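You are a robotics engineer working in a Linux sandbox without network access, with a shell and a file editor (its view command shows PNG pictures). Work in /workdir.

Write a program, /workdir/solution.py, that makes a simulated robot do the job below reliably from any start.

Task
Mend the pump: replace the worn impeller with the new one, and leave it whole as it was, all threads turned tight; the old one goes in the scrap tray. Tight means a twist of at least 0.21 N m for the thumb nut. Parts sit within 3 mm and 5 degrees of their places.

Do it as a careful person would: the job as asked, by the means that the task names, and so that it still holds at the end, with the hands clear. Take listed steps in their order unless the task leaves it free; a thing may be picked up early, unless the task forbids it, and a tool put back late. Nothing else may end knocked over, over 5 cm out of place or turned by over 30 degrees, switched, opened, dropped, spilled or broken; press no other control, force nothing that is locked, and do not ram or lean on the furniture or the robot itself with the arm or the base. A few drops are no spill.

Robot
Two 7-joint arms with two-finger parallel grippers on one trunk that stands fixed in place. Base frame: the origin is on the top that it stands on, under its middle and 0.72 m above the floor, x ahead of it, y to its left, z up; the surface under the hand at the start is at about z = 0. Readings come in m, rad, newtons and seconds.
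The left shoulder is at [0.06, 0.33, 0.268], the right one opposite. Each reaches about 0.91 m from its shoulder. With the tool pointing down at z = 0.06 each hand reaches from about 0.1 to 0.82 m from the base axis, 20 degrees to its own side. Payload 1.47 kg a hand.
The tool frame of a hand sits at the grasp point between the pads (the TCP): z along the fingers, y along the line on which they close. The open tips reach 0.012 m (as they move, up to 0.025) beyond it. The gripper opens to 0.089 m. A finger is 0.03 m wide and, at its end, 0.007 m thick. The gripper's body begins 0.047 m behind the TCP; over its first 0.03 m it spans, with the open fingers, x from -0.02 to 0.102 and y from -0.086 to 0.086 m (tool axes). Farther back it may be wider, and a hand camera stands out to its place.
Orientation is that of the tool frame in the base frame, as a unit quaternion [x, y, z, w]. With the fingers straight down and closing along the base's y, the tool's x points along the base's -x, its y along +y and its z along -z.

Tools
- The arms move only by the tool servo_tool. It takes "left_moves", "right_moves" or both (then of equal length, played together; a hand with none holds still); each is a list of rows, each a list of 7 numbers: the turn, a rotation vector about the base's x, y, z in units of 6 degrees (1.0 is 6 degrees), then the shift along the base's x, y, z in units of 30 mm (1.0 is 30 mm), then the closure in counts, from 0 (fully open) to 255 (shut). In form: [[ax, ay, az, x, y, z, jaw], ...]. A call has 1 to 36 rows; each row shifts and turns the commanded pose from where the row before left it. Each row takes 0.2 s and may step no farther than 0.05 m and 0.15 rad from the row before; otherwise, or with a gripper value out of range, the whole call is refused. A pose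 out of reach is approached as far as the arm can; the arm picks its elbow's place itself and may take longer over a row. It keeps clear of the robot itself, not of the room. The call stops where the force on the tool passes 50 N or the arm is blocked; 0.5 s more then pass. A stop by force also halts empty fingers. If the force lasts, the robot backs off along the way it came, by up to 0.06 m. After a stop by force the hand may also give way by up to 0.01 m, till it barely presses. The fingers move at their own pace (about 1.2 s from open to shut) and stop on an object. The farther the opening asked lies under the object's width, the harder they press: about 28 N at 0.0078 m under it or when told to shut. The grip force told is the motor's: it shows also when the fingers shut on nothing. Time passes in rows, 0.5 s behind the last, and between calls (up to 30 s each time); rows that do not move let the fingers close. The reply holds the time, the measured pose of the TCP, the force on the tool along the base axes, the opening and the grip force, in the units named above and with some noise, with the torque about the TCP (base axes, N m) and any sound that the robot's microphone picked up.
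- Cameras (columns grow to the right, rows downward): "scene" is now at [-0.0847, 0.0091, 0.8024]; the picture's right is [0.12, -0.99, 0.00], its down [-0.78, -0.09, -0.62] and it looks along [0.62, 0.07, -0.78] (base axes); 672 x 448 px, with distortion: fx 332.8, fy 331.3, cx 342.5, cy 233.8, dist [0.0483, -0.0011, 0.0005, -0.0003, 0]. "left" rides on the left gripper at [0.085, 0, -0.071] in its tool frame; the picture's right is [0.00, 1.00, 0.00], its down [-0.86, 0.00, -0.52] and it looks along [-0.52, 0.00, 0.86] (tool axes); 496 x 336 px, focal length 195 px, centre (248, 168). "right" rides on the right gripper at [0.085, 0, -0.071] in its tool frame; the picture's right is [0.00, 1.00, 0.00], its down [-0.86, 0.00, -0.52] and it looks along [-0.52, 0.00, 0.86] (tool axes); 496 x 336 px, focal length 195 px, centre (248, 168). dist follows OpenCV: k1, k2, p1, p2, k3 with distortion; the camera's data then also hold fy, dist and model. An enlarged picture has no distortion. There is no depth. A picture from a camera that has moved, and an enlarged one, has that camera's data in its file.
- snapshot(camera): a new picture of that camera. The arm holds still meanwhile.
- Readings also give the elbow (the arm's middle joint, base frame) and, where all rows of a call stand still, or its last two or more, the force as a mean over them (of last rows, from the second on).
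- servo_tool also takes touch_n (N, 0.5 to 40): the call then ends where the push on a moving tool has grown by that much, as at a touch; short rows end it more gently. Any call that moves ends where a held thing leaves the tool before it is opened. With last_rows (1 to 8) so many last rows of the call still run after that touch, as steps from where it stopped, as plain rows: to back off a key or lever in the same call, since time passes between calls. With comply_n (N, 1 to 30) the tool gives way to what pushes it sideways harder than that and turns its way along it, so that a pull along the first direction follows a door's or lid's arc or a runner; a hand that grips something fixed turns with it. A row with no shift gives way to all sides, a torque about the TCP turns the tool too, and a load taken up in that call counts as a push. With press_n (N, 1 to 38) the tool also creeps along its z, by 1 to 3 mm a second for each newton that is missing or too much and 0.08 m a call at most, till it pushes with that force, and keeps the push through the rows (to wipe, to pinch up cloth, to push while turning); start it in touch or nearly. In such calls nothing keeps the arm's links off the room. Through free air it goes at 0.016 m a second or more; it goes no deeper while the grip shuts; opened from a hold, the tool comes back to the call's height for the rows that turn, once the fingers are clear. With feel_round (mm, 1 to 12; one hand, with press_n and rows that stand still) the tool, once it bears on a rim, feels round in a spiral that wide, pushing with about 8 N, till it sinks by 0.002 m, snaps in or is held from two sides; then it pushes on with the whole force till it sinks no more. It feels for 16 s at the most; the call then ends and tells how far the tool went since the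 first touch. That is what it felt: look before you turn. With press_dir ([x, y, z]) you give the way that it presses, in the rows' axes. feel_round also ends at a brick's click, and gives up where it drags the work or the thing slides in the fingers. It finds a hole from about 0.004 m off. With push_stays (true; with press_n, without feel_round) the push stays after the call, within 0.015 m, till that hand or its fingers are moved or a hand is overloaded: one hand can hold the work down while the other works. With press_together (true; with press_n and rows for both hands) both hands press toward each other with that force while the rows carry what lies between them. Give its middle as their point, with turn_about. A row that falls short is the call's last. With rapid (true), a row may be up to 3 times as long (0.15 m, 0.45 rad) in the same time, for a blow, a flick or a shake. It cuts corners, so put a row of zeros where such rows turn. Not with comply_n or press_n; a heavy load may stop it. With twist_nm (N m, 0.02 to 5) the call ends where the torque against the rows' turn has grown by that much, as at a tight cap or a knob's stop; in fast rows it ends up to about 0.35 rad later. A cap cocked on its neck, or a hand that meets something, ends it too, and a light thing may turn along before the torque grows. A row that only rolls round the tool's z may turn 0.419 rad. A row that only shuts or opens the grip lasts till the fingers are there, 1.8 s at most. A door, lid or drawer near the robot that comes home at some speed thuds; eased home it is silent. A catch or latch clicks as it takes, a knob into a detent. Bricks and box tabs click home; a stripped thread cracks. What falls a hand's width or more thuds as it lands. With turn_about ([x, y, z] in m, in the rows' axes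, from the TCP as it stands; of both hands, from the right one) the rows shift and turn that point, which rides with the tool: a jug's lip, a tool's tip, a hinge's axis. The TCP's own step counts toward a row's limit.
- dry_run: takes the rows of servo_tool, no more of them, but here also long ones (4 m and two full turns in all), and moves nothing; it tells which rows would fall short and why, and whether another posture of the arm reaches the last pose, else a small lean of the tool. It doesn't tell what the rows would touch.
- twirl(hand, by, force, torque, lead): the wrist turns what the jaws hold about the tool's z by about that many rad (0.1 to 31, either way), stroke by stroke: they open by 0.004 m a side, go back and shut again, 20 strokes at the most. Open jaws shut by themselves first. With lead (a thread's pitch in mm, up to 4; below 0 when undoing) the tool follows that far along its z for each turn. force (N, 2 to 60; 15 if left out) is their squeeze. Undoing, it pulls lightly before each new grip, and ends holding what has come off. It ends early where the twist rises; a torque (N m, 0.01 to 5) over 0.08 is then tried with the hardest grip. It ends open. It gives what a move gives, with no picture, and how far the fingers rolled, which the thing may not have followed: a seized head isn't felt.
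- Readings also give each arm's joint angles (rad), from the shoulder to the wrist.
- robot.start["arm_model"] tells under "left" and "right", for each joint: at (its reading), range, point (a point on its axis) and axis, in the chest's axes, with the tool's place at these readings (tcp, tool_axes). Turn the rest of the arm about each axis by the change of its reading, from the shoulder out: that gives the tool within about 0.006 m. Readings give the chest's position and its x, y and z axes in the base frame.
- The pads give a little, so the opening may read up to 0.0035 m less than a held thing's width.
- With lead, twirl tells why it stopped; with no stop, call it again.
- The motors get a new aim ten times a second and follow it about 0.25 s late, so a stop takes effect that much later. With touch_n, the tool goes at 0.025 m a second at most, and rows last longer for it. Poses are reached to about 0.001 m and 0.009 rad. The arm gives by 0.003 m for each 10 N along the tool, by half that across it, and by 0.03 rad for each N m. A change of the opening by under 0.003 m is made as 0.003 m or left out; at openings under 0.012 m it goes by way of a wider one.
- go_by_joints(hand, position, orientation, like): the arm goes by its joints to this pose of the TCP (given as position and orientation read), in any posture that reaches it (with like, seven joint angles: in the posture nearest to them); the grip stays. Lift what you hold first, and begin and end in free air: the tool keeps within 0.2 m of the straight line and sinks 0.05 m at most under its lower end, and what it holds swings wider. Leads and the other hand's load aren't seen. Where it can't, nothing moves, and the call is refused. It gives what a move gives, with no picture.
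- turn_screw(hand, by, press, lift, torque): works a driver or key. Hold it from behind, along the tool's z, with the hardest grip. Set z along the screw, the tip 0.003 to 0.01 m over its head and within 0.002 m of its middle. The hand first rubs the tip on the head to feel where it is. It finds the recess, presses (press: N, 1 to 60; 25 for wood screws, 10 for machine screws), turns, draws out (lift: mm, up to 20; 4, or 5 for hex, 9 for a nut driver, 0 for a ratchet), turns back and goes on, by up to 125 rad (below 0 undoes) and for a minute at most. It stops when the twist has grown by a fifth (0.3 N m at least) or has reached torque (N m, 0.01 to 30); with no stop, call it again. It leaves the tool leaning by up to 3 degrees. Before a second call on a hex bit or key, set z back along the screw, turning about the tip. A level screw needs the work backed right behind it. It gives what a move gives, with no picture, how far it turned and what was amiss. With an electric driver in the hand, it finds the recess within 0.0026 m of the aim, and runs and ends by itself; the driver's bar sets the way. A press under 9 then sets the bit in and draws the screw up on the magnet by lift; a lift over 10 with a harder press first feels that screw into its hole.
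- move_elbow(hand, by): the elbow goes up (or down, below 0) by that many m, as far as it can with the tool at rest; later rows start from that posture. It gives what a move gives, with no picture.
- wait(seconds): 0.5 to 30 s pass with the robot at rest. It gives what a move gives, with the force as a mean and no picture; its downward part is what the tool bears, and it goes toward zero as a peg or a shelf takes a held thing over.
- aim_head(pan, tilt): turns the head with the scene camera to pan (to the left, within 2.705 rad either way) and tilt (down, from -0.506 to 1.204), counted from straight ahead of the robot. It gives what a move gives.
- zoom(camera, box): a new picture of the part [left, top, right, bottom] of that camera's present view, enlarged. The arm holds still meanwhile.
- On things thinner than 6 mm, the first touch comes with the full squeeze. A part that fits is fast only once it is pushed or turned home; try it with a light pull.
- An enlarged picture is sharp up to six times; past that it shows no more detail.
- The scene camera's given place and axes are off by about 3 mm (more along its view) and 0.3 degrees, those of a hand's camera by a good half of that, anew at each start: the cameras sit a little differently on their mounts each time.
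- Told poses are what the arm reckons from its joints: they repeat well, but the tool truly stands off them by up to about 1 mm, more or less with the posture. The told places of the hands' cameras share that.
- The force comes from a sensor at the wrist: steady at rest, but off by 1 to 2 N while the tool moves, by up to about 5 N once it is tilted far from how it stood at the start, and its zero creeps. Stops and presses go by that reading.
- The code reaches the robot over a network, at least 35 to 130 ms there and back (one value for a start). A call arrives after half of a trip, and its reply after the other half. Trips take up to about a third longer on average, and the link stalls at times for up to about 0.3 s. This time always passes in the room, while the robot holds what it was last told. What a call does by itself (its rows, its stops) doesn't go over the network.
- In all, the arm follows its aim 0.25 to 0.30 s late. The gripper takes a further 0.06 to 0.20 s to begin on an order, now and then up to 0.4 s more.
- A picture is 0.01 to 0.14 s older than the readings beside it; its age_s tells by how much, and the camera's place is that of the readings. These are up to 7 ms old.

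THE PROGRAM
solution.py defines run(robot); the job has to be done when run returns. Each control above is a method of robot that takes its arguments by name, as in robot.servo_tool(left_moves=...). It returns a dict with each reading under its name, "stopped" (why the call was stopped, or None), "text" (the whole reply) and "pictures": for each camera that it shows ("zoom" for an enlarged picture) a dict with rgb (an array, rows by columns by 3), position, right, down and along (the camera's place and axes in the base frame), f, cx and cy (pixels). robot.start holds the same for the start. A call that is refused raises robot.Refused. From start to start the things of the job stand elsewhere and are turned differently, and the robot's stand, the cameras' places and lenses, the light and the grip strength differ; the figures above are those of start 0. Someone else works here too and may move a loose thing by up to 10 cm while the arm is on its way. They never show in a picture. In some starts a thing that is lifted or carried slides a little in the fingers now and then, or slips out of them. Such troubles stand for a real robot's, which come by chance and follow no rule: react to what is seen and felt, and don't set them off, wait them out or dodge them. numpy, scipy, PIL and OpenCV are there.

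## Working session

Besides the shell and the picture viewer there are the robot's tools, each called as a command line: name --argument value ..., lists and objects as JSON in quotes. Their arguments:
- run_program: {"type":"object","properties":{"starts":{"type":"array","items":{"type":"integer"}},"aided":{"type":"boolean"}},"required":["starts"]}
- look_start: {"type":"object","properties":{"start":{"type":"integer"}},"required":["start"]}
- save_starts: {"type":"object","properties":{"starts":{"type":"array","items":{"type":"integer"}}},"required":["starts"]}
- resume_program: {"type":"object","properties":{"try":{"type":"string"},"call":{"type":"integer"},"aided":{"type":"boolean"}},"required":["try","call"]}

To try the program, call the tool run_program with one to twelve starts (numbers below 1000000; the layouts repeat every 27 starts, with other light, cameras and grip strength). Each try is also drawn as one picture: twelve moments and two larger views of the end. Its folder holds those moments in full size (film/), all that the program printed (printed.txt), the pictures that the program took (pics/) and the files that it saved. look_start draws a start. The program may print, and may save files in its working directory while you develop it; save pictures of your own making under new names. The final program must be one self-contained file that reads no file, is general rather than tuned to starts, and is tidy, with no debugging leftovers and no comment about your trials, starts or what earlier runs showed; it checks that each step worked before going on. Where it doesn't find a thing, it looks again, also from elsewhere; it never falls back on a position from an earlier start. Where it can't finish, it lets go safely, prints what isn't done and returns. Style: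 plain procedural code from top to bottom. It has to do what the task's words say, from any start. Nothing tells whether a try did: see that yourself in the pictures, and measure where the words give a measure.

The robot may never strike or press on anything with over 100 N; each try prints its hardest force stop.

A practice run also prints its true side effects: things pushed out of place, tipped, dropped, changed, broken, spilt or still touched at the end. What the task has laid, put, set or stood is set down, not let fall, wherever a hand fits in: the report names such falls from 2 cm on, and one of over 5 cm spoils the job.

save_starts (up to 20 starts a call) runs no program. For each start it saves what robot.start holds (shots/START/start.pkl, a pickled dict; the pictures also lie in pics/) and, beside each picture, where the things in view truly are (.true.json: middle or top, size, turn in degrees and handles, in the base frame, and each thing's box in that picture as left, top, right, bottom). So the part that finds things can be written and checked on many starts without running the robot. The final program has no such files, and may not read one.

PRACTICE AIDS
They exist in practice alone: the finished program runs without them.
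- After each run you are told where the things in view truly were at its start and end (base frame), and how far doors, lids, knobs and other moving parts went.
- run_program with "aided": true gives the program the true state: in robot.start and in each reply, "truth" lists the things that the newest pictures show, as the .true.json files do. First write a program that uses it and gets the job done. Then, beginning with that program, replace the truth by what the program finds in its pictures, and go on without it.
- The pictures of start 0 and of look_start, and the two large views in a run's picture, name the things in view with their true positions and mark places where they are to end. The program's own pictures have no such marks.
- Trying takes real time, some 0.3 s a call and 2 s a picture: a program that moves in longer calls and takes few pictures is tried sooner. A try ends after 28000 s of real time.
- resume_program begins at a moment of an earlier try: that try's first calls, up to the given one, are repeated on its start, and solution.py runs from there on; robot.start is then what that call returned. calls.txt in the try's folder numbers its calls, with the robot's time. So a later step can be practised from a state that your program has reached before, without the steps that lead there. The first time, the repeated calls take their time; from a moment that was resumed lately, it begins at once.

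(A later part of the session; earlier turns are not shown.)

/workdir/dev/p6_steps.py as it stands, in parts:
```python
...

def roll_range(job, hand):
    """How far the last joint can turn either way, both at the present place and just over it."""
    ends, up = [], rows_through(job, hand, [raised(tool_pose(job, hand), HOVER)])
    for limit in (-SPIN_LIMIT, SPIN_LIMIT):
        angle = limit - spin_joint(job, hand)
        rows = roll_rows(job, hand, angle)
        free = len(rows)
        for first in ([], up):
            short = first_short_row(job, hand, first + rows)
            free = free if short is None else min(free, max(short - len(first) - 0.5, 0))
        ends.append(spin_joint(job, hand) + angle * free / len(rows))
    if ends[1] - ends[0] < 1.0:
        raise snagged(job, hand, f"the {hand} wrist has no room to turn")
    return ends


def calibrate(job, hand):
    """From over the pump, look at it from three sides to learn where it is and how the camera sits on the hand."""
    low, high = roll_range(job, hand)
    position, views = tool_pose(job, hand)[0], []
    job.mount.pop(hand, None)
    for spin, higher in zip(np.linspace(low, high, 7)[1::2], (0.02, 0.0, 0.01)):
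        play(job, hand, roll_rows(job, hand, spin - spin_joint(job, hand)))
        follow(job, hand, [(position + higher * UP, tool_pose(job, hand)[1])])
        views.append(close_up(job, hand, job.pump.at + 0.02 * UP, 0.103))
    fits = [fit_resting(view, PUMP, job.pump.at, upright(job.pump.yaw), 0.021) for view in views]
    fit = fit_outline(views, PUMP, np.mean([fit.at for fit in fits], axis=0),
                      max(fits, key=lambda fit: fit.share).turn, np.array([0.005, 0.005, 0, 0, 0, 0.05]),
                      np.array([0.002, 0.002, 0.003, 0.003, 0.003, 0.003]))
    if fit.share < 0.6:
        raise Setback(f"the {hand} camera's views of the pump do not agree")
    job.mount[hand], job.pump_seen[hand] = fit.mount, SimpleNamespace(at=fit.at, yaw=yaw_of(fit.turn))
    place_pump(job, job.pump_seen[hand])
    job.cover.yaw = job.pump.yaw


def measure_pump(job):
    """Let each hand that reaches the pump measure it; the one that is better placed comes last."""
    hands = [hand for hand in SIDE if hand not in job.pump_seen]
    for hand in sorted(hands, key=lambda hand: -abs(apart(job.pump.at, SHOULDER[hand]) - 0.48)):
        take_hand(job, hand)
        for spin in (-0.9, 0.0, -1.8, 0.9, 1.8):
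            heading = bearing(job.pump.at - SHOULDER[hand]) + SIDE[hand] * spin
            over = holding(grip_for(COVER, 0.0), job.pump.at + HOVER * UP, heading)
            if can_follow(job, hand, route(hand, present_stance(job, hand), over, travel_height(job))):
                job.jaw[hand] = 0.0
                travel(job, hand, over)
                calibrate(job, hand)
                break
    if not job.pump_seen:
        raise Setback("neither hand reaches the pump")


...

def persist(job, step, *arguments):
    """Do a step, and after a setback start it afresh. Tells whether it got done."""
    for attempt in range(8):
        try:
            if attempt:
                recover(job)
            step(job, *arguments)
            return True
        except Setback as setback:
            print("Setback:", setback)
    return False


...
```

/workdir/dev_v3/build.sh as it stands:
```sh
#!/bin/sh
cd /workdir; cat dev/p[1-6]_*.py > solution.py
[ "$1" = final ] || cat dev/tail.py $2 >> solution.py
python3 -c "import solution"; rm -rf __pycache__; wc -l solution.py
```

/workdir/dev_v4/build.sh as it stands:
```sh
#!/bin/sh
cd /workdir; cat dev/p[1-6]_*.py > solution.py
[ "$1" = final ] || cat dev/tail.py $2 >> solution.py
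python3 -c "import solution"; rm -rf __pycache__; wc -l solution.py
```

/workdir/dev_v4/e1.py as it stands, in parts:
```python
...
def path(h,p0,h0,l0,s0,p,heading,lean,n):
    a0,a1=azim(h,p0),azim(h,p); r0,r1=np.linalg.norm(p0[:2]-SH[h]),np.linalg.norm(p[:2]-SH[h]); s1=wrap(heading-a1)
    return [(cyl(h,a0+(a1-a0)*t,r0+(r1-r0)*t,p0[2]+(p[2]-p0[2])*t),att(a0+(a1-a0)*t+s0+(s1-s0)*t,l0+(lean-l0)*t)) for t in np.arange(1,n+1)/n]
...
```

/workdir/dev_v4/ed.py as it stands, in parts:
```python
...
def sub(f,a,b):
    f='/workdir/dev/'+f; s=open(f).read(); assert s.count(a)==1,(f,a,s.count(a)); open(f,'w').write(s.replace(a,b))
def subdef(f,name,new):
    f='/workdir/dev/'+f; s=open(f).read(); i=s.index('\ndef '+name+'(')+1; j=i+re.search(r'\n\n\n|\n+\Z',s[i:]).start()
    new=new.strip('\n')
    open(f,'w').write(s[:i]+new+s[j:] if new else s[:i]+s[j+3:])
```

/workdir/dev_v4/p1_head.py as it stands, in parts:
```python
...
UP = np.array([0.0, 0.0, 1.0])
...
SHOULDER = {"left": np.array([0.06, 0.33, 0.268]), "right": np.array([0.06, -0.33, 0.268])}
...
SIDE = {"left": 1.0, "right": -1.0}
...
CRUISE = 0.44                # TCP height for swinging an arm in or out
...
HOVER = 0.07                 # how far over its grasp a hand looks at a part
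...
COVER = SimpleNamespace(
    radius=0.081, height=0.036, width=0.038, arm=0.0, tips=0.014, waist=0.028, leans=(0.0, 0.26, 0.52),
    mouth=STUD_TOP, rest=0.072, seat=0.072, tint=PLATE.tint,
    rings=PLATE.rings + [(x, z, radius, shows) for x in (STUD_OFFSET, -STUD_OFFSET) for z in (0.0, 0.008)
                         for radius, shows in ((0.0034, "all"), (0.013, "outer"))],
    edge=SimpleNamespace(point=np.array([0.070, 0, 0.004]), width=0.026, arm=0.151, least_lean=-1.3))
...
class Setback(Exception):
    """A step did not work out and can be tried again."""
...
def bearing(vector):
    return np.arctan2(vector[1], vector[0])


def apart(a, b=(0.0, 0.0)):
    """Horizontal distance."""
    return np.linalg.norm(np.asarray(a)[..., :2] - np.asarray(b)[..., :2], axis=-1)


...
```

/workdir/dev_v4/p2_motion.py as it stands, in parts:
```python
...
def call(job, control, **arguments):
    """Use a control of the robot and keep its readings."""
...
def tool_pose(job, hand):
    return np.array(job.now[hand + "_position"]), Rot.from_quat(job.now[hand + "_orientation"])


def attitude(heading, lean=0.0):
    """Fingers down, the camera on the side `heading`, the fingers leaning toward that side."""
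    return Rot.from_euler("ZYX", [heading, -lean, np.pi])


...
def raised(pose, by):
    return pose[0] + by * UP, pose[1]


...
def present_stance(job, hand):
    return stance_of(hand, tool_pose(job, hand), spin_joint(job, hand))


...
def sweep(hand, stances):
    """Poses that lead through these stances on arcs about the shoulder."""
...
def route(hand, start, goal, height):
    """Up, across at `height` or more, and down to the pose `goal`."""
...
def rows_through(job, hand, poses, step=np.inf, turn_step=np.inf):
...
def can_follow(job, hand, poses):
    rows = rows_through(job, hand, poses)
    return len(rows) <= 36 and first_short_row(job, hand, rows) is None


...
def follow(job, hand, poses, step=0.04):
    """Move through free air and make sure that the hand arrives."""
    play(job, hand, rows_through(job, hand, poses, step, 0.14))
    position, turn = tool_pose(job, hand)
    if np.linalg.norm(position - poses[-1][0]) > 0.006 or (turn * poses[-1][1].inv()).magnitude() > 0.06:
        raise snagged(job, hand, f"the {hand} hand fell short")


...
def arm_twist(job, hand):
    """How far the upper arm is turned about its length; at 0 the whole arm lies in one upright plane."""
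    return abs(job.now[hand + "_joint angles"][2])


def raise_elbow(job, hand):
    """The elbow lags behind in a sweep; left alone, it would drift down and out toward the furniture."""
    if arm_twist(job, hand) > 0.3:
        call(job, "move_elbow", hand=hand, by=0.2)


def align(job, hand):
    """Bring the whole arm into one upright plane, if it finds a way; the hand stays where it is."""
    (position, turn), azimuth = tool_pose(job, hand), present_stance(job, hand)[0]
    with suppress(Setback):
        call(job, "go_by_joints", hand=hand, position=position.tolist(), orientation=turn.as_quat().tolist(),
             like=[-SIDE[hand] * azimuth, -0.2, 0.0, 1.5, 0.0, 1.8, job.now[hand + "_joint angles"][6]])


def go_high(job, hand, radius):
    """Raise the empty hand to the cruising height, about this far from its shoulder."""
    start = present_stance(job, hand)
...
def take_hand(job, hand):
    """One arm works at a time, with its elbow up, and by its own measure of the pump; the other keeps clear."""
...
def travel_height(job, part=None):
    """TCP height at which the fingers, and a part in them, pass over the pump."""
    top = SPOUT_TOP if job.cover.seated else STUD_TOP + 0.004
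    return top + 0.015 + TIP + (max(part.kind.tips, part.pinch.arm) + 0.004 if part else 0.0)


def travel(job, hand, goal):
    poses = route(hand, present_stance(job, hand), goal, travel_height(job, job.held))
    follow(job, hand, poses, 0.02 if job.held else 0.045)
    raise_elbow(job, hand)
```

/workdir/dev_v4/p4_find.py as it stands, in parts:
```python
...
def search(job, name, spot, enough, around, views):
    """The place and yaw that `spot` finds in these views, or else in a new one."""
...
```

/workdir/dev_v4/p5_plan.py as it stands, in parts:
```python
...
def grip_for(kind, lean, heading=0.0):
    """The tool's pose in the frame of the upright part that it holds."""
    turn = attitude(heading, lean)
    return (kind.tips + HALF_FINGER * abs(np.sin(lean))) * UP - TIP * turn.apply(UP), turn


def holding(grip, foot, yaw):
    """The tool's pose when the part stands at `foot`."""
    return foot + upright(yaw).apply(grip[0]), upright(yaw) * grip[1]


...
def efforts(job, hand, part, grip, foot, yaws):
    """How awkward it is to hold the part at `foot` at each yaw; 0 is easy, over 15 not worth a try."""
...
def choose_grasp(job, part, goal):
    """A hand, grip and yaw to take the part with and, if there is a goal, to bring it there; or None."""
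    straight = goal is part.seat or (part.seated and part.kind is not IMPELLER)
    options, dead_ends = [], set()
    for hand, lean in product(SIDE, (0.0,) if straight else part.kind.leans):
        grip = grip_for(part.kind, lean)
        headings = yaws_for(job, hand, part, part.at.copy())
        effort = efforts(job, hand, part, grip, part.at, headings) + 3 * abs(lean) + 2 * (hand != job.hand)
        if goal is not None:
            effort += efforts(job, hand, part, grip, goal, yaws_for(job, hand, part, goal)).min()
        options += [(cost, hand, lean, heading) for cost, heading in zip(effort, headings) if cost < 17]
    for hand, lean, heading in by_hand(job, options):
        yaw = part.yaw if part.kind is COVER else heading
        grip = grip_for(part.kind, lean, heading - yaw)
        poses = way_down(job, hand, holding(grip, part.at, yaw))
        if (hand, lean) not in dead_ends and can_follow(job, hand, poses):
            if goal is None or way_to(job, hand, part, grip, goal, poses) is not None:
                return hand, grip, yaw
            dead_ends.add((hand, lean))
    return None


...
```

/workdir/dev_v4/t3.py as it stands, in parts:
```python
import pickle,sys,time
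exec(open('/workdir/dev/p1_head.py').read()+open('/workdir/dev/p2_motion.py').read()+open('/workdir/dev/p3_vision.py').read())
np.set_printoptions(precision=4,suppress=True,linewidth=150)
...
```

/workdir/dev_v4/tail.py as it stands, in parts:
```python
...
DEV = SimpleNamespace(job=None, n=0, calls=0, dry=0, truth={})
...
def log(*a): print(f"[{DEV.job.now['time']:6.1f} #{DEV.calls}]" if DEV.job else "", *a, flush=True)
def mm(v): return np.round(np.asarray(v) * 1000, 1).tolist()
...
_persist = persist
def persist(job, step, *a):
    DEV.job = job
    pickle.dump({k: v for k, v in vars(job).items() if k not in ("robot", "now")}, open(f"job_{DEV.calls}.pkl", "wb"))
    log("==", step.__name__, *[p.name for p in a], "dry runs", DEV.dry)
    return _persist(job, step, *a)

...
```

View /workdir/runs/033_start213/film.png

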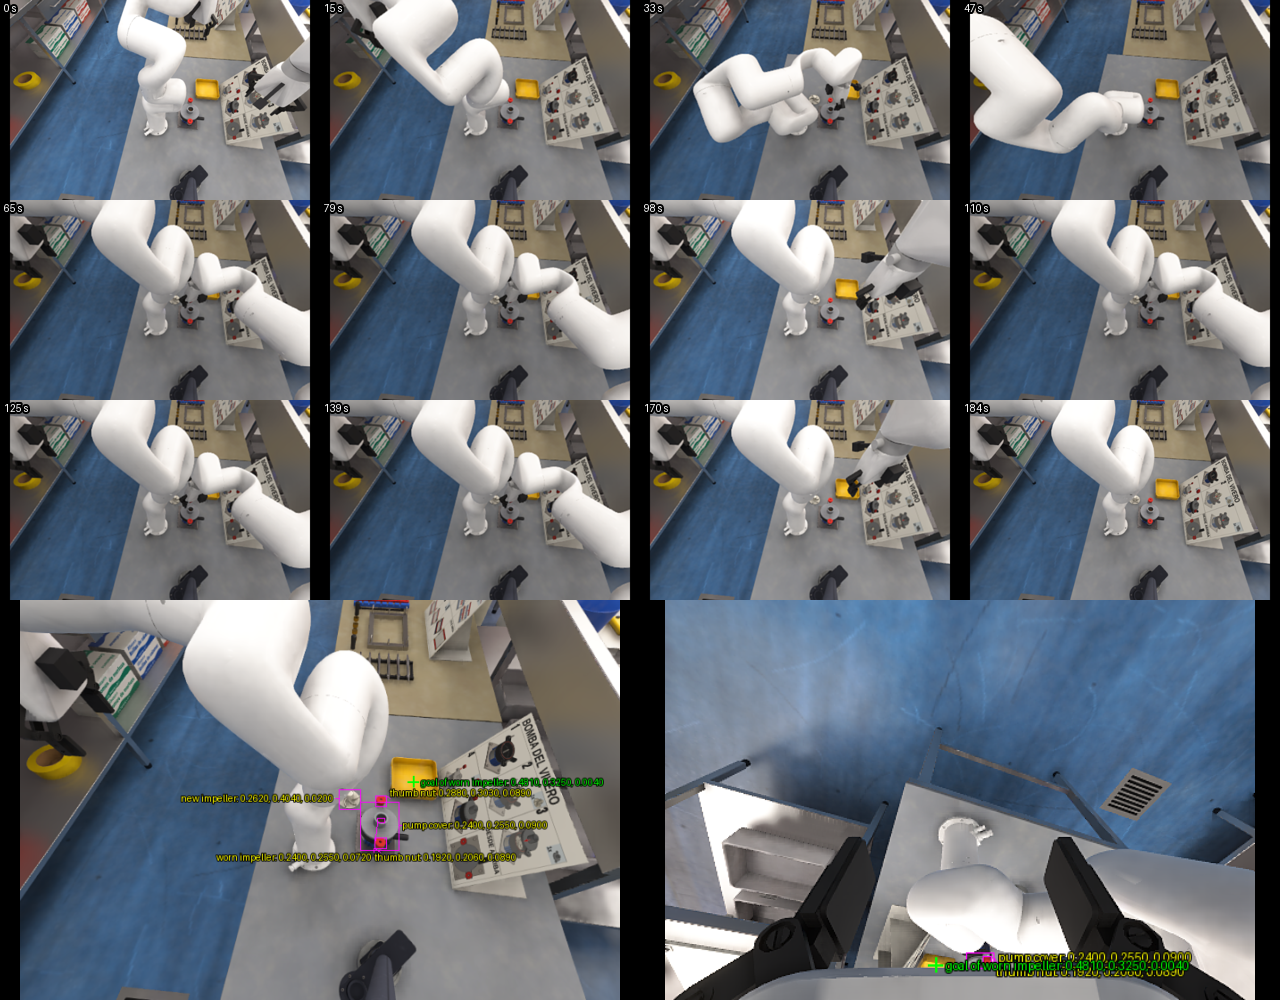

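```bash
cd /workdir; cat dev/mkres.py; cat > /tmp/b.py <<'E'
def experiment(job):
    def free(job):
        out = []
        for seat, z in ((job.nuts[0].seat, 0.107), (job.nuts[1].seat, 0.107), (job.pump.at, 0.111)):
            for dz in (0, 0.07):
                at = np.append(seat[:2], z + dz)
                az = bearing(at - SHOULDER["right"])
                s = ""
                st = present_stance(job, "right")
                for spins in (np.arange(0, 2.9, 0.4), -np.arange(0.4, 2.9, 0.4)):
                    poses = [(at + 0.05 * np.array([1, 0, 0]), attitude(az))] + [(at, attitude(az + sp)) for sp in spins]
                    rows = rows_through(job, "right", poses)
                    r = call(job, "dry_run", right_moves=np.array(rows, float).tolist())
                    m = re.search(r"would fall short: rows? ([\d, ]+)", r["text"])
                    bad = [int(x) for x in re.findall(r"\d+", m.group(1))] if m else []
                    t = "".join("x" if k + 2 in bad else "." for k in range(len(spins)))
                    s = t if not s else t[::-1] + "|" + s
                out.append(s)
        return out
    DEV.dry = 1000
    job.hand = "right"
    travel(job, "right", (np.array([0.40, 0.15, 0.25]), attitude(0.9)))
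    for radius in (0.35, 0.45, 0.55):
        for az in ((2.0, 2.4, 2.8) if radius != 0.45 else (2.8, 2.4, 2.0)):
            try:
                follow(job, "left", sweep("left", [present_stance(job, "left"), np.array([az, radius, CRUISE + 0.02, 0, 0])]), 0.048)
                raise_elbow(job, "left"); align(job, "left")
                log("TUCK", radius, az, np.round(job.now["left_joint angles"], 2).tolist(), mm(job.now["left_elbow"]), *free(job))
            except Setback as s: log("TUCK", radius, az, s)
E
python3 dev/mkres.py runs/033_start213 9 /tmp/b.py; dev/build.sh x dev/res.py
```

```text
"""usage: mkres.py runs/NNN_startS CALL body.py  -> dev/res.py (override of run; body defines experiment(job))"""
import sys, base64, zlib
run, n, body = sys.argv[1:4]
blob = base64.b64encode(zlib.compress(open(f"/workdir/{run}/job_{n}.pkl", "rb").read())).decode()
open("/workdir/dev/res.py", "w").write(f'''
import base64, zlib
def run(robot):
    job = SimpleNamespace(**pickle.loads(zlib.decompress(base64.b64decode("{blob}"))))
    job.robot, job.now = robot, dict(robot.start)
    for p in job.parts: p.kind = NUT if "nut" in p.name else COVER if "cover" in p.name else IMPELLER; p.pinch = p.kind
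    DEV.job, DEV.calls = job, {n}
    experiment(job)
''' + open(body).read())
1750 solution.py
```

```bash
cd /workdir; sed -i 's/(0.35, 0.45, 0.55)/(0.35, 0.45, 0.52)/' /tmp/b.py; python3 dev/mkres.py runs/033_start213 9 /tmp/b.py; dev/build.sh x dev/res.py
```

```text
1750 solution.py
```

resume_program --try "033_start213" --call 9

```text
start 213: the program ran to its end; ended at 63 s after 131 calls; force stops 0; side effects: none; picture: runs/034_start213/film.png
truly, at the start (base frame, m): new impeller middle [0.262, 0.404, 0.02], turned -11.0 degrees; pump cover middle [0.24, 0.255, 0.09], turned -135.0 degrees; thumb nut middle [0.288, 0.303, 0.089], turned -135.0 degrees; thumb nut middle [0.192, 0.206, 0.089], turned -135.0 degrees; worn impeller middle [0.24, 0.255, 0.072], turned -135.0 degrees; scrap top [0.481, 0.325, 0.004], turned -135.0 degrees; leaflet middle [0.505, 0.085, 0.133], turned -135.0 degrees; scrap tray middle [0.481, 0.325, 0.018], turned -135.0 degrees
truly, at the end (base frame, m): new impeller middle [0.262, 0.404, 0.02], turned -11.0 degrees; pump cover middle [0.24, 0.255, 0.09], turned -135.0 degrees; thumb nut middle [0.288, 0.303, 0.089], turned -135.0 degrees; thumb nut middle [0.192, 0.206, 0.089], turned -135.0 degrees; worn impeller middle [0.24, 0.255, 0.072], turned -135.0 degrees; scrap top [0.481, 0.325, 0.004], turned -135.0 degrees; leaflet middle [0.505, 0.085, 0.133], turned -135.0 degrees; scrap tray middle [0.481, 0.325, 0.018], turned -135.0 degrees
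```

```bash
cd /workdir; grep TUCK runs/034*/log.txt | cut -c15-
```

```text
UCK 0.35 2.0 [-1.92, -0.33, -0.06, 1.7, -0.02, 1.78, 0.02] [72.9, 286.3, 562.1] .......|........ .......|..xxxxxx .......|........ .......|....xxxx .......|........ .......|..xxxxxx
UCK 0.35 2.4 [-2.29, -0.33, -0.08, 1.7, -0.02, 1.77, 0.03] [86.8, 292.0, 562.0] .......|........ .......|........ .......|........ .......|........ .......|........ .......|........
UCK 0.35 2.8 [-2.68, -0.33, -0.09, 1.7, -0.02, 1.77, 0.03] [98.8, 306.0, 562.1] .......|........ .......|...xxxxx .......|........ .......|........ .......|........ .......|........
UCK 0.45 2.8 [-2.65, 0.0, -0.16, 1.36, 0.0, 1.77, -0.0] [9.8, 348.1, 561.1] .......|........ .......|...xxxxx .......|........ .......|........ .......|........ .......|........
UCK 0.45 2.4 [-2.39, 0.01, -0.01, 1.36, 0.0, 1.78, 0.0] [20.0, 366.9, 560.8] .......|........ .......|........ .......|........ .......|........ .......|........ .......|........
UCK 0.45 2.0 [-2.14, 0.01, 0.14, 1.35, -0.01, 1.78, 0.0] [36.9, 380.0, 560.9] .......|........ .......|........ .......|........ .......|........ .......|........ .......|........
TUCK 0.52 2.0 [-1.97, 0.32, -0.04, 0.94, 0.01, 1.88, -0.0] [3.2, 459.9, 529.9] .......|........ .......|..xxxxxx .......|........ .......|....xxxx .......|........ .......|..xxxxxx
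TUCK 0.52 2.4 [-2.33, 0.32, -0.1, 0.94, 0.03, 1.88, -0.02] [-42.1, 429.0, 529.9] .......|........ .......|........ .......|........ .......|........ .......|........ .......|........
TUCK 0.52 2.8 [-2.59, 0.33, -0.31, 0.94, 0.11, 1.89, -0.06] [-69.9, 390.9, 529.1] .......|........ .......|...xxxxx .......|........ .......|........ .......|........ .......|........
```

```bash
cd /workdir; cat > /tmp/b.py <<'E'
def experiment(job):
    def show(t):
        log(t, np.round(job.now["left_joint angles"], 2).tolist(), mm(job.now["left_elbow"]), mm(job.now["left_position"]))
    show("before")
    call(job, "move_elbow", hand="left", by=0.2); show("elbow")
    align(job, "left"); show("align")
    call(job, "move_elbow", hand="left", by=0.2); show("elbow")
    align(job, "left"); show("align")
E
python3 dev/mkres.py runs/033_start213 9 /tmp/b.py; dev/build.sh x dev/res.py
```

```text
1729 solution.py
```

resume_program --try "033_start213" --call 31

```text
start 213: the program ran to its end; ended at 54 s after 4 calls; force stops 0; side effects: none; picture: runs/035_start213/film.png
truly, at the start (base frame, m): new impeller middle [0.262, 0.404, 0.02], turned -11.0 degrees; pump cover middle [0.24, 0.255, 0.09], turned -135.0 degrees; thumb nut middle [0.288, 0.303, 0.089], turned -135.0 degrees; thumb nut middle [0.192, 0.206, 0.089], turned -135.0 degrees; worn impeller middle [0.24, 0.255, 0.072], turned -135.0 degrees; scrap top [0.481, 0.325, 0.004], turned -135.0 degrees; leaflet middle [0.505, 0.085, 0.133], turned -135.0 degrees; scrap tray middle [0.481, 0.325, 0.018], turned -135.0 degrees
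truly, at the end (base frame, m): new impeller middle [0.262, 0.404, 0.02], turned -11.0 degrees; pump cover middle [0.24, 0.255, 0.09], turned -135.0 degrees; thumb nut middle [0.288, 0.303, 0.089], turned -135.0 degrees; thumb nut middle [0.192, 0.206, 0.089], turned -135.0 degrees; worn impeller middle [0.24, 0.255, 0.072], turned -135.0 degrees; scrap top [0.481, 0.325, 0.004], turned -135.0 degrees
```

```bash
cd /workdir; cat runs/035*/log.txt | cut -c1-200
```

```text
[  50.0 #9] before [-1.96, -0.36, -0.31, 1.71, -0.11, 1.77, 0.12] [66.8, 270.2, 560.0] [-197.1, 566.2, 459.2]
[  50.9 #10] elbow [-1.96, -0.36, -0.31, 1.71, -0.11, 1.77, 0.12] [66.8, 270.2, 560.0] [-197.0, 566.3, 459.2]
[  52.1 #11] align [-2.3, -0.34, -0.07, 1.71, -0.02, 1.77, 0.02] [90.0, 290.9, 561.9] [-197.2, 566.1, 459.3]
[  53.0 #12] elbow [-2.3, -0.34, -0.07, 1.71, -0.02, 1.77, 0.02] [90.0, 290.9, 561.9] [-197.1, 566.0, 459.6]
[  53.7 #13] align [-2.3, -0.34, -0.07, 1.71, -0.02, 1.77, 0.02] [90.0, 290.9, 561.9] [-197.1, 566.0, 459.5]
```

```bash
cd /workdir; python3 - <<'E'
import sys; sys.path.insert(0,'/workdir/dev')
from ed import *
subdef('/workdir/dev/p2_motion.py','align','''def align(job, hand):
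    """Bring the whole arm into one upright plane, if it finds a way; the hand stays where it is."""
    (position, turn), azimuth = tool_pose(job, hand), present_stance(job, hand)[0]
    with suppress(Setback):
        for _ in range(4):
            if arm_twist(job, hand) < 0.15:
                break
            call(job, "go_by_joints", hand=hand, position=position.tolist(), orientation=turn.as_quat().tolist(),
                 like=[-SIDE[hand] * azimuth, -0.2, 0.0, 1.5, 0.0, 1.8, job.now[hand + "_joint angles"][6]])
''')
f='/workdir/dev/p6_steps.py'
sub(f,'''def roll_range(job, hand):
    """How far the last joint can turn either way, both at the present place and just over it."""
    ends, up = [], rows_through(job, hand, [raised(tool_pose(job, hand), HOVER)])''','''def roll_range(job, hand, higher=HOVER):
    """How far the last joint can turn either way, both at the present place and this much higher."""
    ends, up = [], rows_through(job, hand, [raised(tool_pose(job, hand), higher)])''')
sub(f,'''    low, high = roll_range(job, hand)
    position, views''','''    low, high = roll_range(job, hand, 0.02)
    position, views''')
subdef(f,'measure_pump','''def measure_with(job, hand):
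    """Take a hand over the pump, if it gets there, and let it measure."""
    take_hand(job, hand)
    for spin in (-0.9, 0.0, -1.8, 0.9, 1.8):
        heading = bearing(job.pump.at - SHOULDER[hand]) + SIDE[hand] * spin
        over = holding(grip_for(COVER, 0.0), job.pump.at + HOVER * UP, heading)
        if can_follow(job, hand, route(hand, present_stance(job, hand), over, travel_height(job))):
            job.jaw[hand] = 0.0
            travel(job, hand, over)
            return calibrate(job, hand)


def measure_pump(job):
    """Let each hand that has room over the pump measure it; the one that is better placed comes last."""
    for hand in sorted(SIDE, key=lambda hand: -abs(apart(job.pump.at, SHOULDER[hand]) - 0.48)):
        persist(job, measure_with, hand, tries=3)
    if not job.pump_seen:
        raise Setback("neither hand can measure the pump")
''')
sub(f,'''def persist(job, step, *arguments):''','''def persist(job, step, *arguments, tries=8):''')
sub(f,'''    for attempt in range(8):''','''    for attempt in range(tries):''')
sub('/workdir/dev/tail.py','''def persist(job, step, *a):''','''def persist(job, step, *a, **k):''')
sub('/workdir/dev/tail.py','''*[p.name for p in a]''','''*[getattr(p, "name", p) for p in a]''')
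sub('/workdir/dev/tail.py','''return _persist(job, step, *a)''','''return _persist(job, step, *a, **k)''')
f='/workdir/dev/p5_plan.py'
sub(f,'''        effort = efforts(job, hand, part, grip, part.at, headings) + 3 * abs(lean) + 2 * (hand != job.hand)
        if goal is not None:''','''        effort = efforts(job, hand, part, grip, part.at, headings) + 3 * abs(lean) + 2 * (hand != job.hand)
        effort += 2 * (hand not in job.mount)
        if goal is not None:''')
E
cat dev/ed.py; grep -n "fell short" -B12 runs/033_start218/log.txt | cut -c1-250 | tail -8
```

```text
import re
def sub(f,a,b):
    f='/workdir/dev/'+f; s=open(f).read(); assert s.count(a)==1,(f,a,s.count(a)); open(f,'w').write(s.replace(a,b))
def subdef(f,name,new):
    f='/workdir/dev/'+f; s=open(f).read(); i=s.index('\ndef '+name+'(')+1; j=i+re.search(r'\n\n\n|\n+\Z',s[i:]).start()
    new=new.strip('\n')
    open(f,'w').write(s[:i]+new+s[j:] if new else s[:i]+s[j+3:])
118-      dry: : row 2, 3, 4 (row 2: the arm would meet the other arm; short by 0.073 m and 0.349 rad; another posture of the
119-[ 392.7 #300]    elbow left [-131.0, 296.2, 494.1] -> [32.9, 273.1, 558.9] 1.8s None
120-[ 392.7 #301]   choose_grasp ('new impeller', ('left', [2.62, 0.75]))
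121-[ 405.7 #305]   look new impeller v015 at [90.6, 170.9, 0.0] moved [7.4, -2.1] share 0.95 
122-      dry: : row 4 (row 4: the arm would meet the robot's body; short by 0.026 m and 0.384 rad; another posture of the ar
123-      dry: : row 4 (row 4: the arm would meet the robot's body; short by 0.013 m and 0.192 rad; another posture of the ar
124-[ 430.5 #318]    note {} None [198.6, 56.2, 165.9] [0.5, 0.1, -0.5] -0.05 0.0217 left hand out of reach, approached as far as the arm can: row 18 (row 18: the arm would meet the robot's body; short by 0.003 m and 0.052 rad)
125:Setback: the left hand fell shortTraceback (most recent call last):
  File "<stdin>", line 3, in <module>
  File "/workdir/dev/ed.py", line 5, in subdef
    f='/workdir/dev/'+f; s=open(f).read(); i=s.index('\ndef '+name+'(')+1; j=i+re.search(r'\n\n\n|\n+\Z',s[i:]).start()
                           ~~~~^^^
FileNotFoundError: [Errno 2] No such file or directory: '/workdir/dev//workdir/dev/p2_motion.py'
```

```bash
cd /workdir; python3 - <<'E'
import sys; sys.path.insert(0,'/workdir/dev')
from ed import *
subdef('p2_motion.py','align','''def align(job, hand):
    """Bring the whole arm into one upright plane, if it finds a way; the hand stays where it is."""
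    (position, turn), azimuth = tool_pose(job, hand), present_stance(job, hand)[0]
    with suppress(Setback):
        for _ in range(4):
            if arm_twist(job, hand) < 0.15:
                break
            call(job, "go_by_joints", hand=hand, position=position.tolist(), orientation=turn.as_quat().tolist(),
                 like=[-SIDE[hand] * azimuth, -0.2, 0.0, 1.5, 0.0, 1.8, job.now[hand + "_joint angles"][6]])
''')
f='p6_steps.py'
sub(f,'''def roll_range(job, hand):
    """How far the last joint can turn either way, both at the present place and just over it."""
    ends, up = [], rows_through(job, hand, [raised(tool_pose(job, hand), HOVER)])''','''def roll_range(job, hand, higher=HOVER):
    """How far the last joint can turn either way, both at the present place and this much higher."""
    ends, up = [], rows_through(job, hand, [raised(tool_pose(job, hand), higher)])''')
sub(f,'''    low, high = roll_range(job, hand)
    position, views''','''    low, high = roll_range(job, hand, 0.02)
    position, views''')
subdef(f,'measure_pump','''def measure_with(job, hand):
    """Take a hand over the pump, if it gets there, and let it measure."""
    take_hand(job, hand)
    for spin in (-0.9, 0.0, -1.8, 0.9, 1.8):
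        heading = bearing(job.pump.at - SHOULDER[hand]) + SIDE[hand] * spin
        over = holding(grip_for(COVER, 0.0), job.pump.at + HOVER * UP, heading)
        if can_follow(job, hand, route(hand, present_stance(job, hand), over, travel_height(job))):
            job.jaw[hand] = 0.0
            travel(job, hand, over)
            return calibrate(job, hand)


def measure_pump(job):
    """Let each hand that has room over the pump measure it; the one that is better placed comes last."""
    for hand in sorted(SIDE, key=lambda hand: -abs(apart(job.pump.at, SHOULDER[hand]) - 0.48)):
        persist(job, measure_with, hand, tries=3)
    if not job.pump_seen:
        raise Setback("neither hand can measure the pump")
''')
sub(f,'''def persist(job, step, *arguments):''','''def persist(job, step, *arguments, tries=8):''')
sub(f,'''    for attempt in range(8):''','''    for attempt in range(tries):''')
sub('tail.py','''def persist(job, step, *a):''','''def persist(job, step, *a, **k):''')
sub('tail.py','''*[p.name for p in a]''','''*[getattr(p, "name", p) for p in a]''')
sub('tail.py','''return _persist(job, step, *a)''','''return _persist(job, step, *a, **k)''')
f='p5_plan.py'
sub(f,'''        effort = efforts(job, hand, part, grip, part.at, headings) + 3 * abs(lean) + 2 * (hand != job.hand)
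        if goal is not None:''','''        effort = efforts(job, hand, part, grip, part.at, headings)
        effort += 3 * abs(lean) + 2 * (hand != job.hand) + 2 * (hand not in job.mount)
        if goal is not None:''')
E
dev/build.sh
```

```text
1720 solution.py
```

run_program --starts '[213,240,267,230,223,229,236,221,231]'

```text
start 213: the program ran to its end; ended at 1024 s after 560 calls; force stops 0; side effects: none; picture: runs/036_start213/film.png
truly, at the start (base frame, m): new impeller middle [0.262, 0.404, 0.02], turned -11.0 degrees; pump cover middle [0.24, 0.255, 0.09], turned -135.0 degrees; thumb nut middle [0.288, 0.303, 0.089], turned -135.0 degrees; thumb nut middle [0.192, 0.206, 0.089], turned -135.0 degrees; worn impeller middle [0.24, 0.255, 0.072], turned -135.0 degrees; scrap top [0.481, 0.325, 0.004], turned -135.0 degrees; leaflet middle [0.505, 0.085, 0.133], turned -135.0 degrees; scrap tray middle [0.481, 0.325, 0.018], turned -135.0 degrees
truly, at the end (base frame, m): new impeller middle [0.241, 0.255, 0.072], turned 18.0 degrees; pump cover middle [0.241, 0.255, 0.09], turned -135.0 degrees; thumb nut middle [0.288, 0.303, 0.089], turned 74.0 degrees; thumb nut middle [0.192, 0.206, 0.089], turned -74.0 degrees; worn impeller middle [0.48, 0.331, 0.024], turned -180.0 degrees; scrap top [0.481, 0.325, 0.004], turned -135.0 degrees
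1024.5 The pump is mended.

start 240: the program ran to its end; ended at 1392 s after 769 calls; force stops 0; side effects: none; picture: runs/036_start240/film.png
truly, at the start (base frame, m): new impeller middle [0.262, 0.405, 0.02], turned -11.0 degrees; pump cover middle [0.24, 0.255, 0.09], turned -135.0 degrees; thumb nut middle [0.288, 0.303, 0.089], turned -135.0 degrees; thumb nut middle [0.192, 0.207, 0.089], turned -135.0 degrees; worn impeller middle [0.24, 0.255, 0.072], turned -135.0 degrees; scrap top [0.481, 0.325, 0.004], turned -135.0 degrees; leaflet middle [0.505, 0.085, 0.133], turned -135.0 degrees; scrap tray middle [0.481, 0.325, 0.018], turned -135.0 degrees
truly, at the end (base frame, m): new impeller middle [0.241, 0.255, 0.072], turned -10.0 degrees; pump cover middle [0.24, 0.255, 0.09], turned -135.0 degrees; thumb nut middle [0.288, 0.303, 0.089], turned 131.0 degrees; thumb nut middle [0.192, 0.207, 0.089], turned 151.0 degrees; worn impeller middle [0.481, 0.331, 0.024], turned -165.0 degrees; scrap top [0.481, 0.325, 0.004], turned -135.0 degrees
201.0 Setback: the thumb nut slipped out of the fingers
518.0 Setback: the pump cover slipped out of the fingers
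640.4 Setback: the fingers missed the pump cover
827.5 Setback: the pump cover slipped out of the fingers
1103.6 Setback: stopped in row 12 (right hand): the arm was blocked; the commanded pose is now the measured one
1140.8 Setback: the fingers met something on the way to the thumb nut
1391.9 The pump is mended.

start 267: the program ran to its end; ended at 1003 s after 516 calls; force stops 0; side effects: none; picture: runs/036_start267/film.png
truly, at the start (base frame, m): new impeller middle [0.262, 0.405, 0.02], turned -11.0 degrees; pump cover middle [0.24, 0.255, 0.09], turned -135.0 degrees; thumb nut middle [0.288, 0.303, 0.089], turned -135.0 degrees; thumb nut middle [0.192, 0.207, 0.089], turned -135.0 degrees; worn impeller middle [0.24, 0.255, 0.072], turned -135.0 degrees; scrap top [0.481, 0.325, 0.004], turned -135.0 degrees; leaflet middle [0.505, 0.085, 0.133], turned -135.0 degrees; scrap tray middle [0.481, 0.325, 0.018], turned -135.0 degrees
truly, at the end (base frame, m): new impeller middle [0.241, 0.255, 0.072], turned -9.0 degrees; pump cover middle [0.24, 0.255, 0.09], turned -135.0 degrees; thumb nut middle [0.288, 0.303, 0.089], turned -141.0 degrees; thumb nut middle [0.192, 0.207, 0.089], turned -66.0 degrees; worn impeller middle [0.48, 0.331, 0.024], turned -180.0 degrees; scrap top [0.481, 0.325, 0.004], turned -135.0 degrees
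1002.7 The pump is mended.

start 230: the program ran to its end; ended at 1027 s after 547 calls; force stops 0; side effects: none; picture: runs/036_start230/film.png
truly, at the start (base frame, m): new impeller middle [0.496, -0.266, 0.02], turned -161.0 degrees; pump cover middle [0.29, -0.276, 0.09], turned 135.0 degrees; thumb nut middle [0.338, -0.324, 0.089], turned 135.0 degrees; thumb nut middle [0.242, -0.228, 0.089], turned 135.0 degrees; worn impeller middle [0.29, -0.276, 0.072], turned 135.0 degrees; scrap top [0.361, -0.516, 0.004], turned 135.0 degrees; scrap tray middle [0.361, -0.516, 0.018], turned 135.0 degrees; leaflet middle [0.199, -0.649, 0.133], turned 131.0 degrees
truly, at the end (base frame, m): new impeller middle [0.29, -0.275, 0.072], turned -143.0 degrees; pump cover middle [0.29, -0.276, 0.09], turned 135.0 degrees; thumb nut middle [0.338, -0.324, 0.089], turned 38.0 degrees; thumb nut middle [0.242, -0.228, 0.089], turned 174.0 degrees; worn impeller middle [0.361, -0.515, 0.024], turned 135.0 degrees
truly, parts that move: clipper lever turns from -45 (shut) to 8 (open) degrees: -45 at the start, -45 to -45 on the way, -45 at the end
79.9 Setback: the left hand fell short
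446.1 Setback: the new impeller slipped out of the fingers
547.5 Setback: the fingers missed the thumb nut
1027.0 The pump is mended.

start 223: the program ran to its end; ended at 897 s after 527 calls; force stops 0; side effects: none; picture: runs/036_start223/film.png
truly, at the start (base frame, m): new impeller middle [0.18, 0.316, 0.02], turned -55.0 degrees; pump cover middle [0.311, 0.255, 0.09], turned -135.0 degrees; thumb nut middle [0.359, 0.303, 0.089], turned -135.0 degrees; thumb nut middle [0.263, 0.207, 0.089], turned -135.0 degrees; worn impeller middle [0.311, 0.255, 0.072], turned -135.0 degrees; scrap top [0.472, 0.368, 0.004], turned 89.0 degrees; leaflet middle [0.673, 0.137, 0.133], turned -129.0 degrees; scrap tray middle [0.472, 0.368, 0.018], turned 89.0 degrees
truly, at the end (base frame, m): new impeller middle [0.311, 0.255, 0.072], turned -116.0 degrees; pump cover middle [0.311, 0.255, 0.09], turned -135.0 degrees; thumb nut middle [0.359, 0.303, 0.089], turned 11.0 degrees; thumb nut middle [0.263, 0.207, 0.089], turned -17.0 degrees; worn impeller middle [0.478, 0.369, 0.024], turned -134.0 degrees; scrap top [0.472, 0.368, 0.004], turned 89.0 degrees
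563.8 Setback: the fingers missed the thumb nut
897.1 The pump is mended.

start 229: the program ran to its end; ended at 846 s after 532 calls; force stops 0; side effects: none; picture: runs/036_start229/film.png
truly, at the start (base frame, m): new impeller middle [0.064, 0.126, 0.02], turned 90.0 degrees; pump cover middle [0.24, 0.05, 0.09], turned -90.0 degrees; thumb nut middle [0.24, 0.118, 0.089], turned -90.0 degrees; thumb nut middle [0.24, -0.018, 0.089], turned -90.0 degrees; worn impeller middle [0.24, 0.05, 0.072], turned -90.0 degrees; scrap top [0.306, 0.207, 0.004], turned -92.0 degrees; leaflet middle [0.521, 0.112, 0.133], turned -87.0 degrees; scrap tray middle [0.306, 0.207, 0.018], turned -92.0 degrees
truly, at the end (base frame, m): new impeller middle [0.24, 0.05, 0.072], turned 179.0 degrees; pump cover middle [0.24, 0.051, 0.09], turned -90.0 degrees; thumb nut middle [0.24, 0.118, 0.089], turned 95.0 degrees; thumb nut middle [0.24, -0.018, 0.089], turned 103.0 degrees; worn impeller middle [0.305, 0.215, 0.024], turned -90.0 degrees; scrap top [0.306, 0.207, 0.004], turned -92.0 degrees
845.8 The pump is mended.

start 236: the program ran to its end; ended at 874 s after 457 calls; force stops 0; side effects: none; picture: runs/036_start236/film.png
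truly, at the start (base frame, m): new impeller middle [0.096, 0.097, 0.02], turned -85.0 degrees; pump cover middle [0.19, 0.0, 0.09], turned -90.0 degrees; thumb nut middle [0.19, 0.068, 0.089], turned -90.0 degrees; thumb nut middle [0.19, -0.068, 0.089], turned -90.0 degrees; worn impeller middle [0.19, 0.0, 0.072], turned -90.0 degrees; scrap top [0.266, 0.172, 0.004], turned -41.0 degrees; leaflet middle [0.522, 0.169, 0.133], turned -89.0 degrees; scrap tray middle [0.266, 0.172, 0.018], turned -41.0 degrees
truly, at the end (base frame, m): new impeller middle [0.19, 0.0, 0.072], turned -85.0 degrees; pump cover middle [0.19, 0.001, 0.09], turned -90.0 degrees; thumb nut middle [0.19, 0.068, 0.089], turned 152.0 degrees; thumb nut middle [0.19, -0.068, 0.089], turned -47.0 degrees; worn impeller middle [0.266, 0.168, 0.024], turned -74.0 degrees; scrap top [0.266, 0.172, 0.004], turned -41.0 degrees
873.5 The pump is mended.

start 221: the program ran to its end; ended at 864 s after 497 calls; force stops 0; side effects: none; picture: runs/036_start221/film.png
truly, at the start (base frame, m): new impeller middle [0.686, -0.243, 0.02], turned -163.0 degrees; pump cover middle [0.396, -0.17, 0.09], turned 135.0 degrees; thumb nut middle [0.444, -0.218, 0.089], turned 135.0 degrees; thumb nut middle [0.348, -0.122, 0.089], turned 135.0 degrees; worn impeller middle [0.396, -0.17, 0.072], turned 135.0 degrees; scrap top [0.467, -0.41, 0.004], turned 135.0 degrees; leaflet middle [0.321, -0.537, 0.133], turned 135.0 degrees; scrap tray middle [0.467, -0.41, 0.018], turned 135.0 degrees
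truly, at the end (base frame, m): new impeller middle [0.396, -0.17, 0.072], turned -164.0 degrees; pump cover middle [0.396, -0.17, 0.09], turned -45.0 degrees; thumb nut middle [0.444, -0.218, 0.089], turned 89.0 degrees; thumb nut middle [0.348, -0.122, 0.089], turned -145.0 degrees; worn impeller middle [0.471, -0.405, 0.024], turned 140.0 degrees; scrap top [0.467, -0.41, 0.004], turned 135.0 degrees; clipper lever middle [0.025, -0.951, 0.56], turned to -45.0 degrees (shut -45.0, open 8.0)
truly, parts that move: clipper lever turns from -45 (shut) to 8 (open) degrees: -45 at the start, -45 to -45 on the way, -45 at the end
311.1 Setback: the pump cover slipped out of the fingers
864.0 The pump is mended.

start 231: the program ran to its end; ended at 749 s after 443 calls; force stops 0; side effects: none; picture: runs/036_start231/film.png
truly, at the start (base frame, m): new impeller middle [0.603, -0.256, 0.02], turned -64.0 degrees; pump cover middle [0.361, -0.205, 0.09], turned 135.0 degrees; thumb nut middle [0.409, -0.253, 0.089], turned 135.0 degrees; thumb nut middle [0.313, -0.157, 0.089], turned 135.0 degrees; worn impeller middle [0.361, -0.205, 0.072], turned 135.0 degrees; scrap top [0.431, -0.445, 0.004], turned 135.0 degrees; leaflet middle [0.271, -0.59, 0.133], turned 140.0 degrees; scrap tray middle [0.431, -0.445, 0.018], turned 135.0 degrees
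truly, at the end (base frame, m): new impeller middle [0.361, -0.205, 0.072], turned -73.0 degrees; pump cover middle [0.361, -0.204, 0.09], turned 135.0 degrees; thumb nut middle [0.409, -0.253, 0.089], turned 165.0 degrees; thumb nut middle [0.313, -0.157, 0.089], turned -64.0 degrees; worn impeller middle [0.436, -0.44, 0.024], turned 135.0 degrees; scrap top [0.431, -0.445, 0.004], turned 135.0 degrees; clipper lever middle [-0.011, -0.986, 0.56], turned to -45.0 degrees (shut -45.0, open 8.0)
truly, parts that move: clipper lever turns from -45 (shut) to 8 (open) degrees: -45 at the start, -45 to -45 on the way, -45 at the end
749.4 The pump is mended.
```

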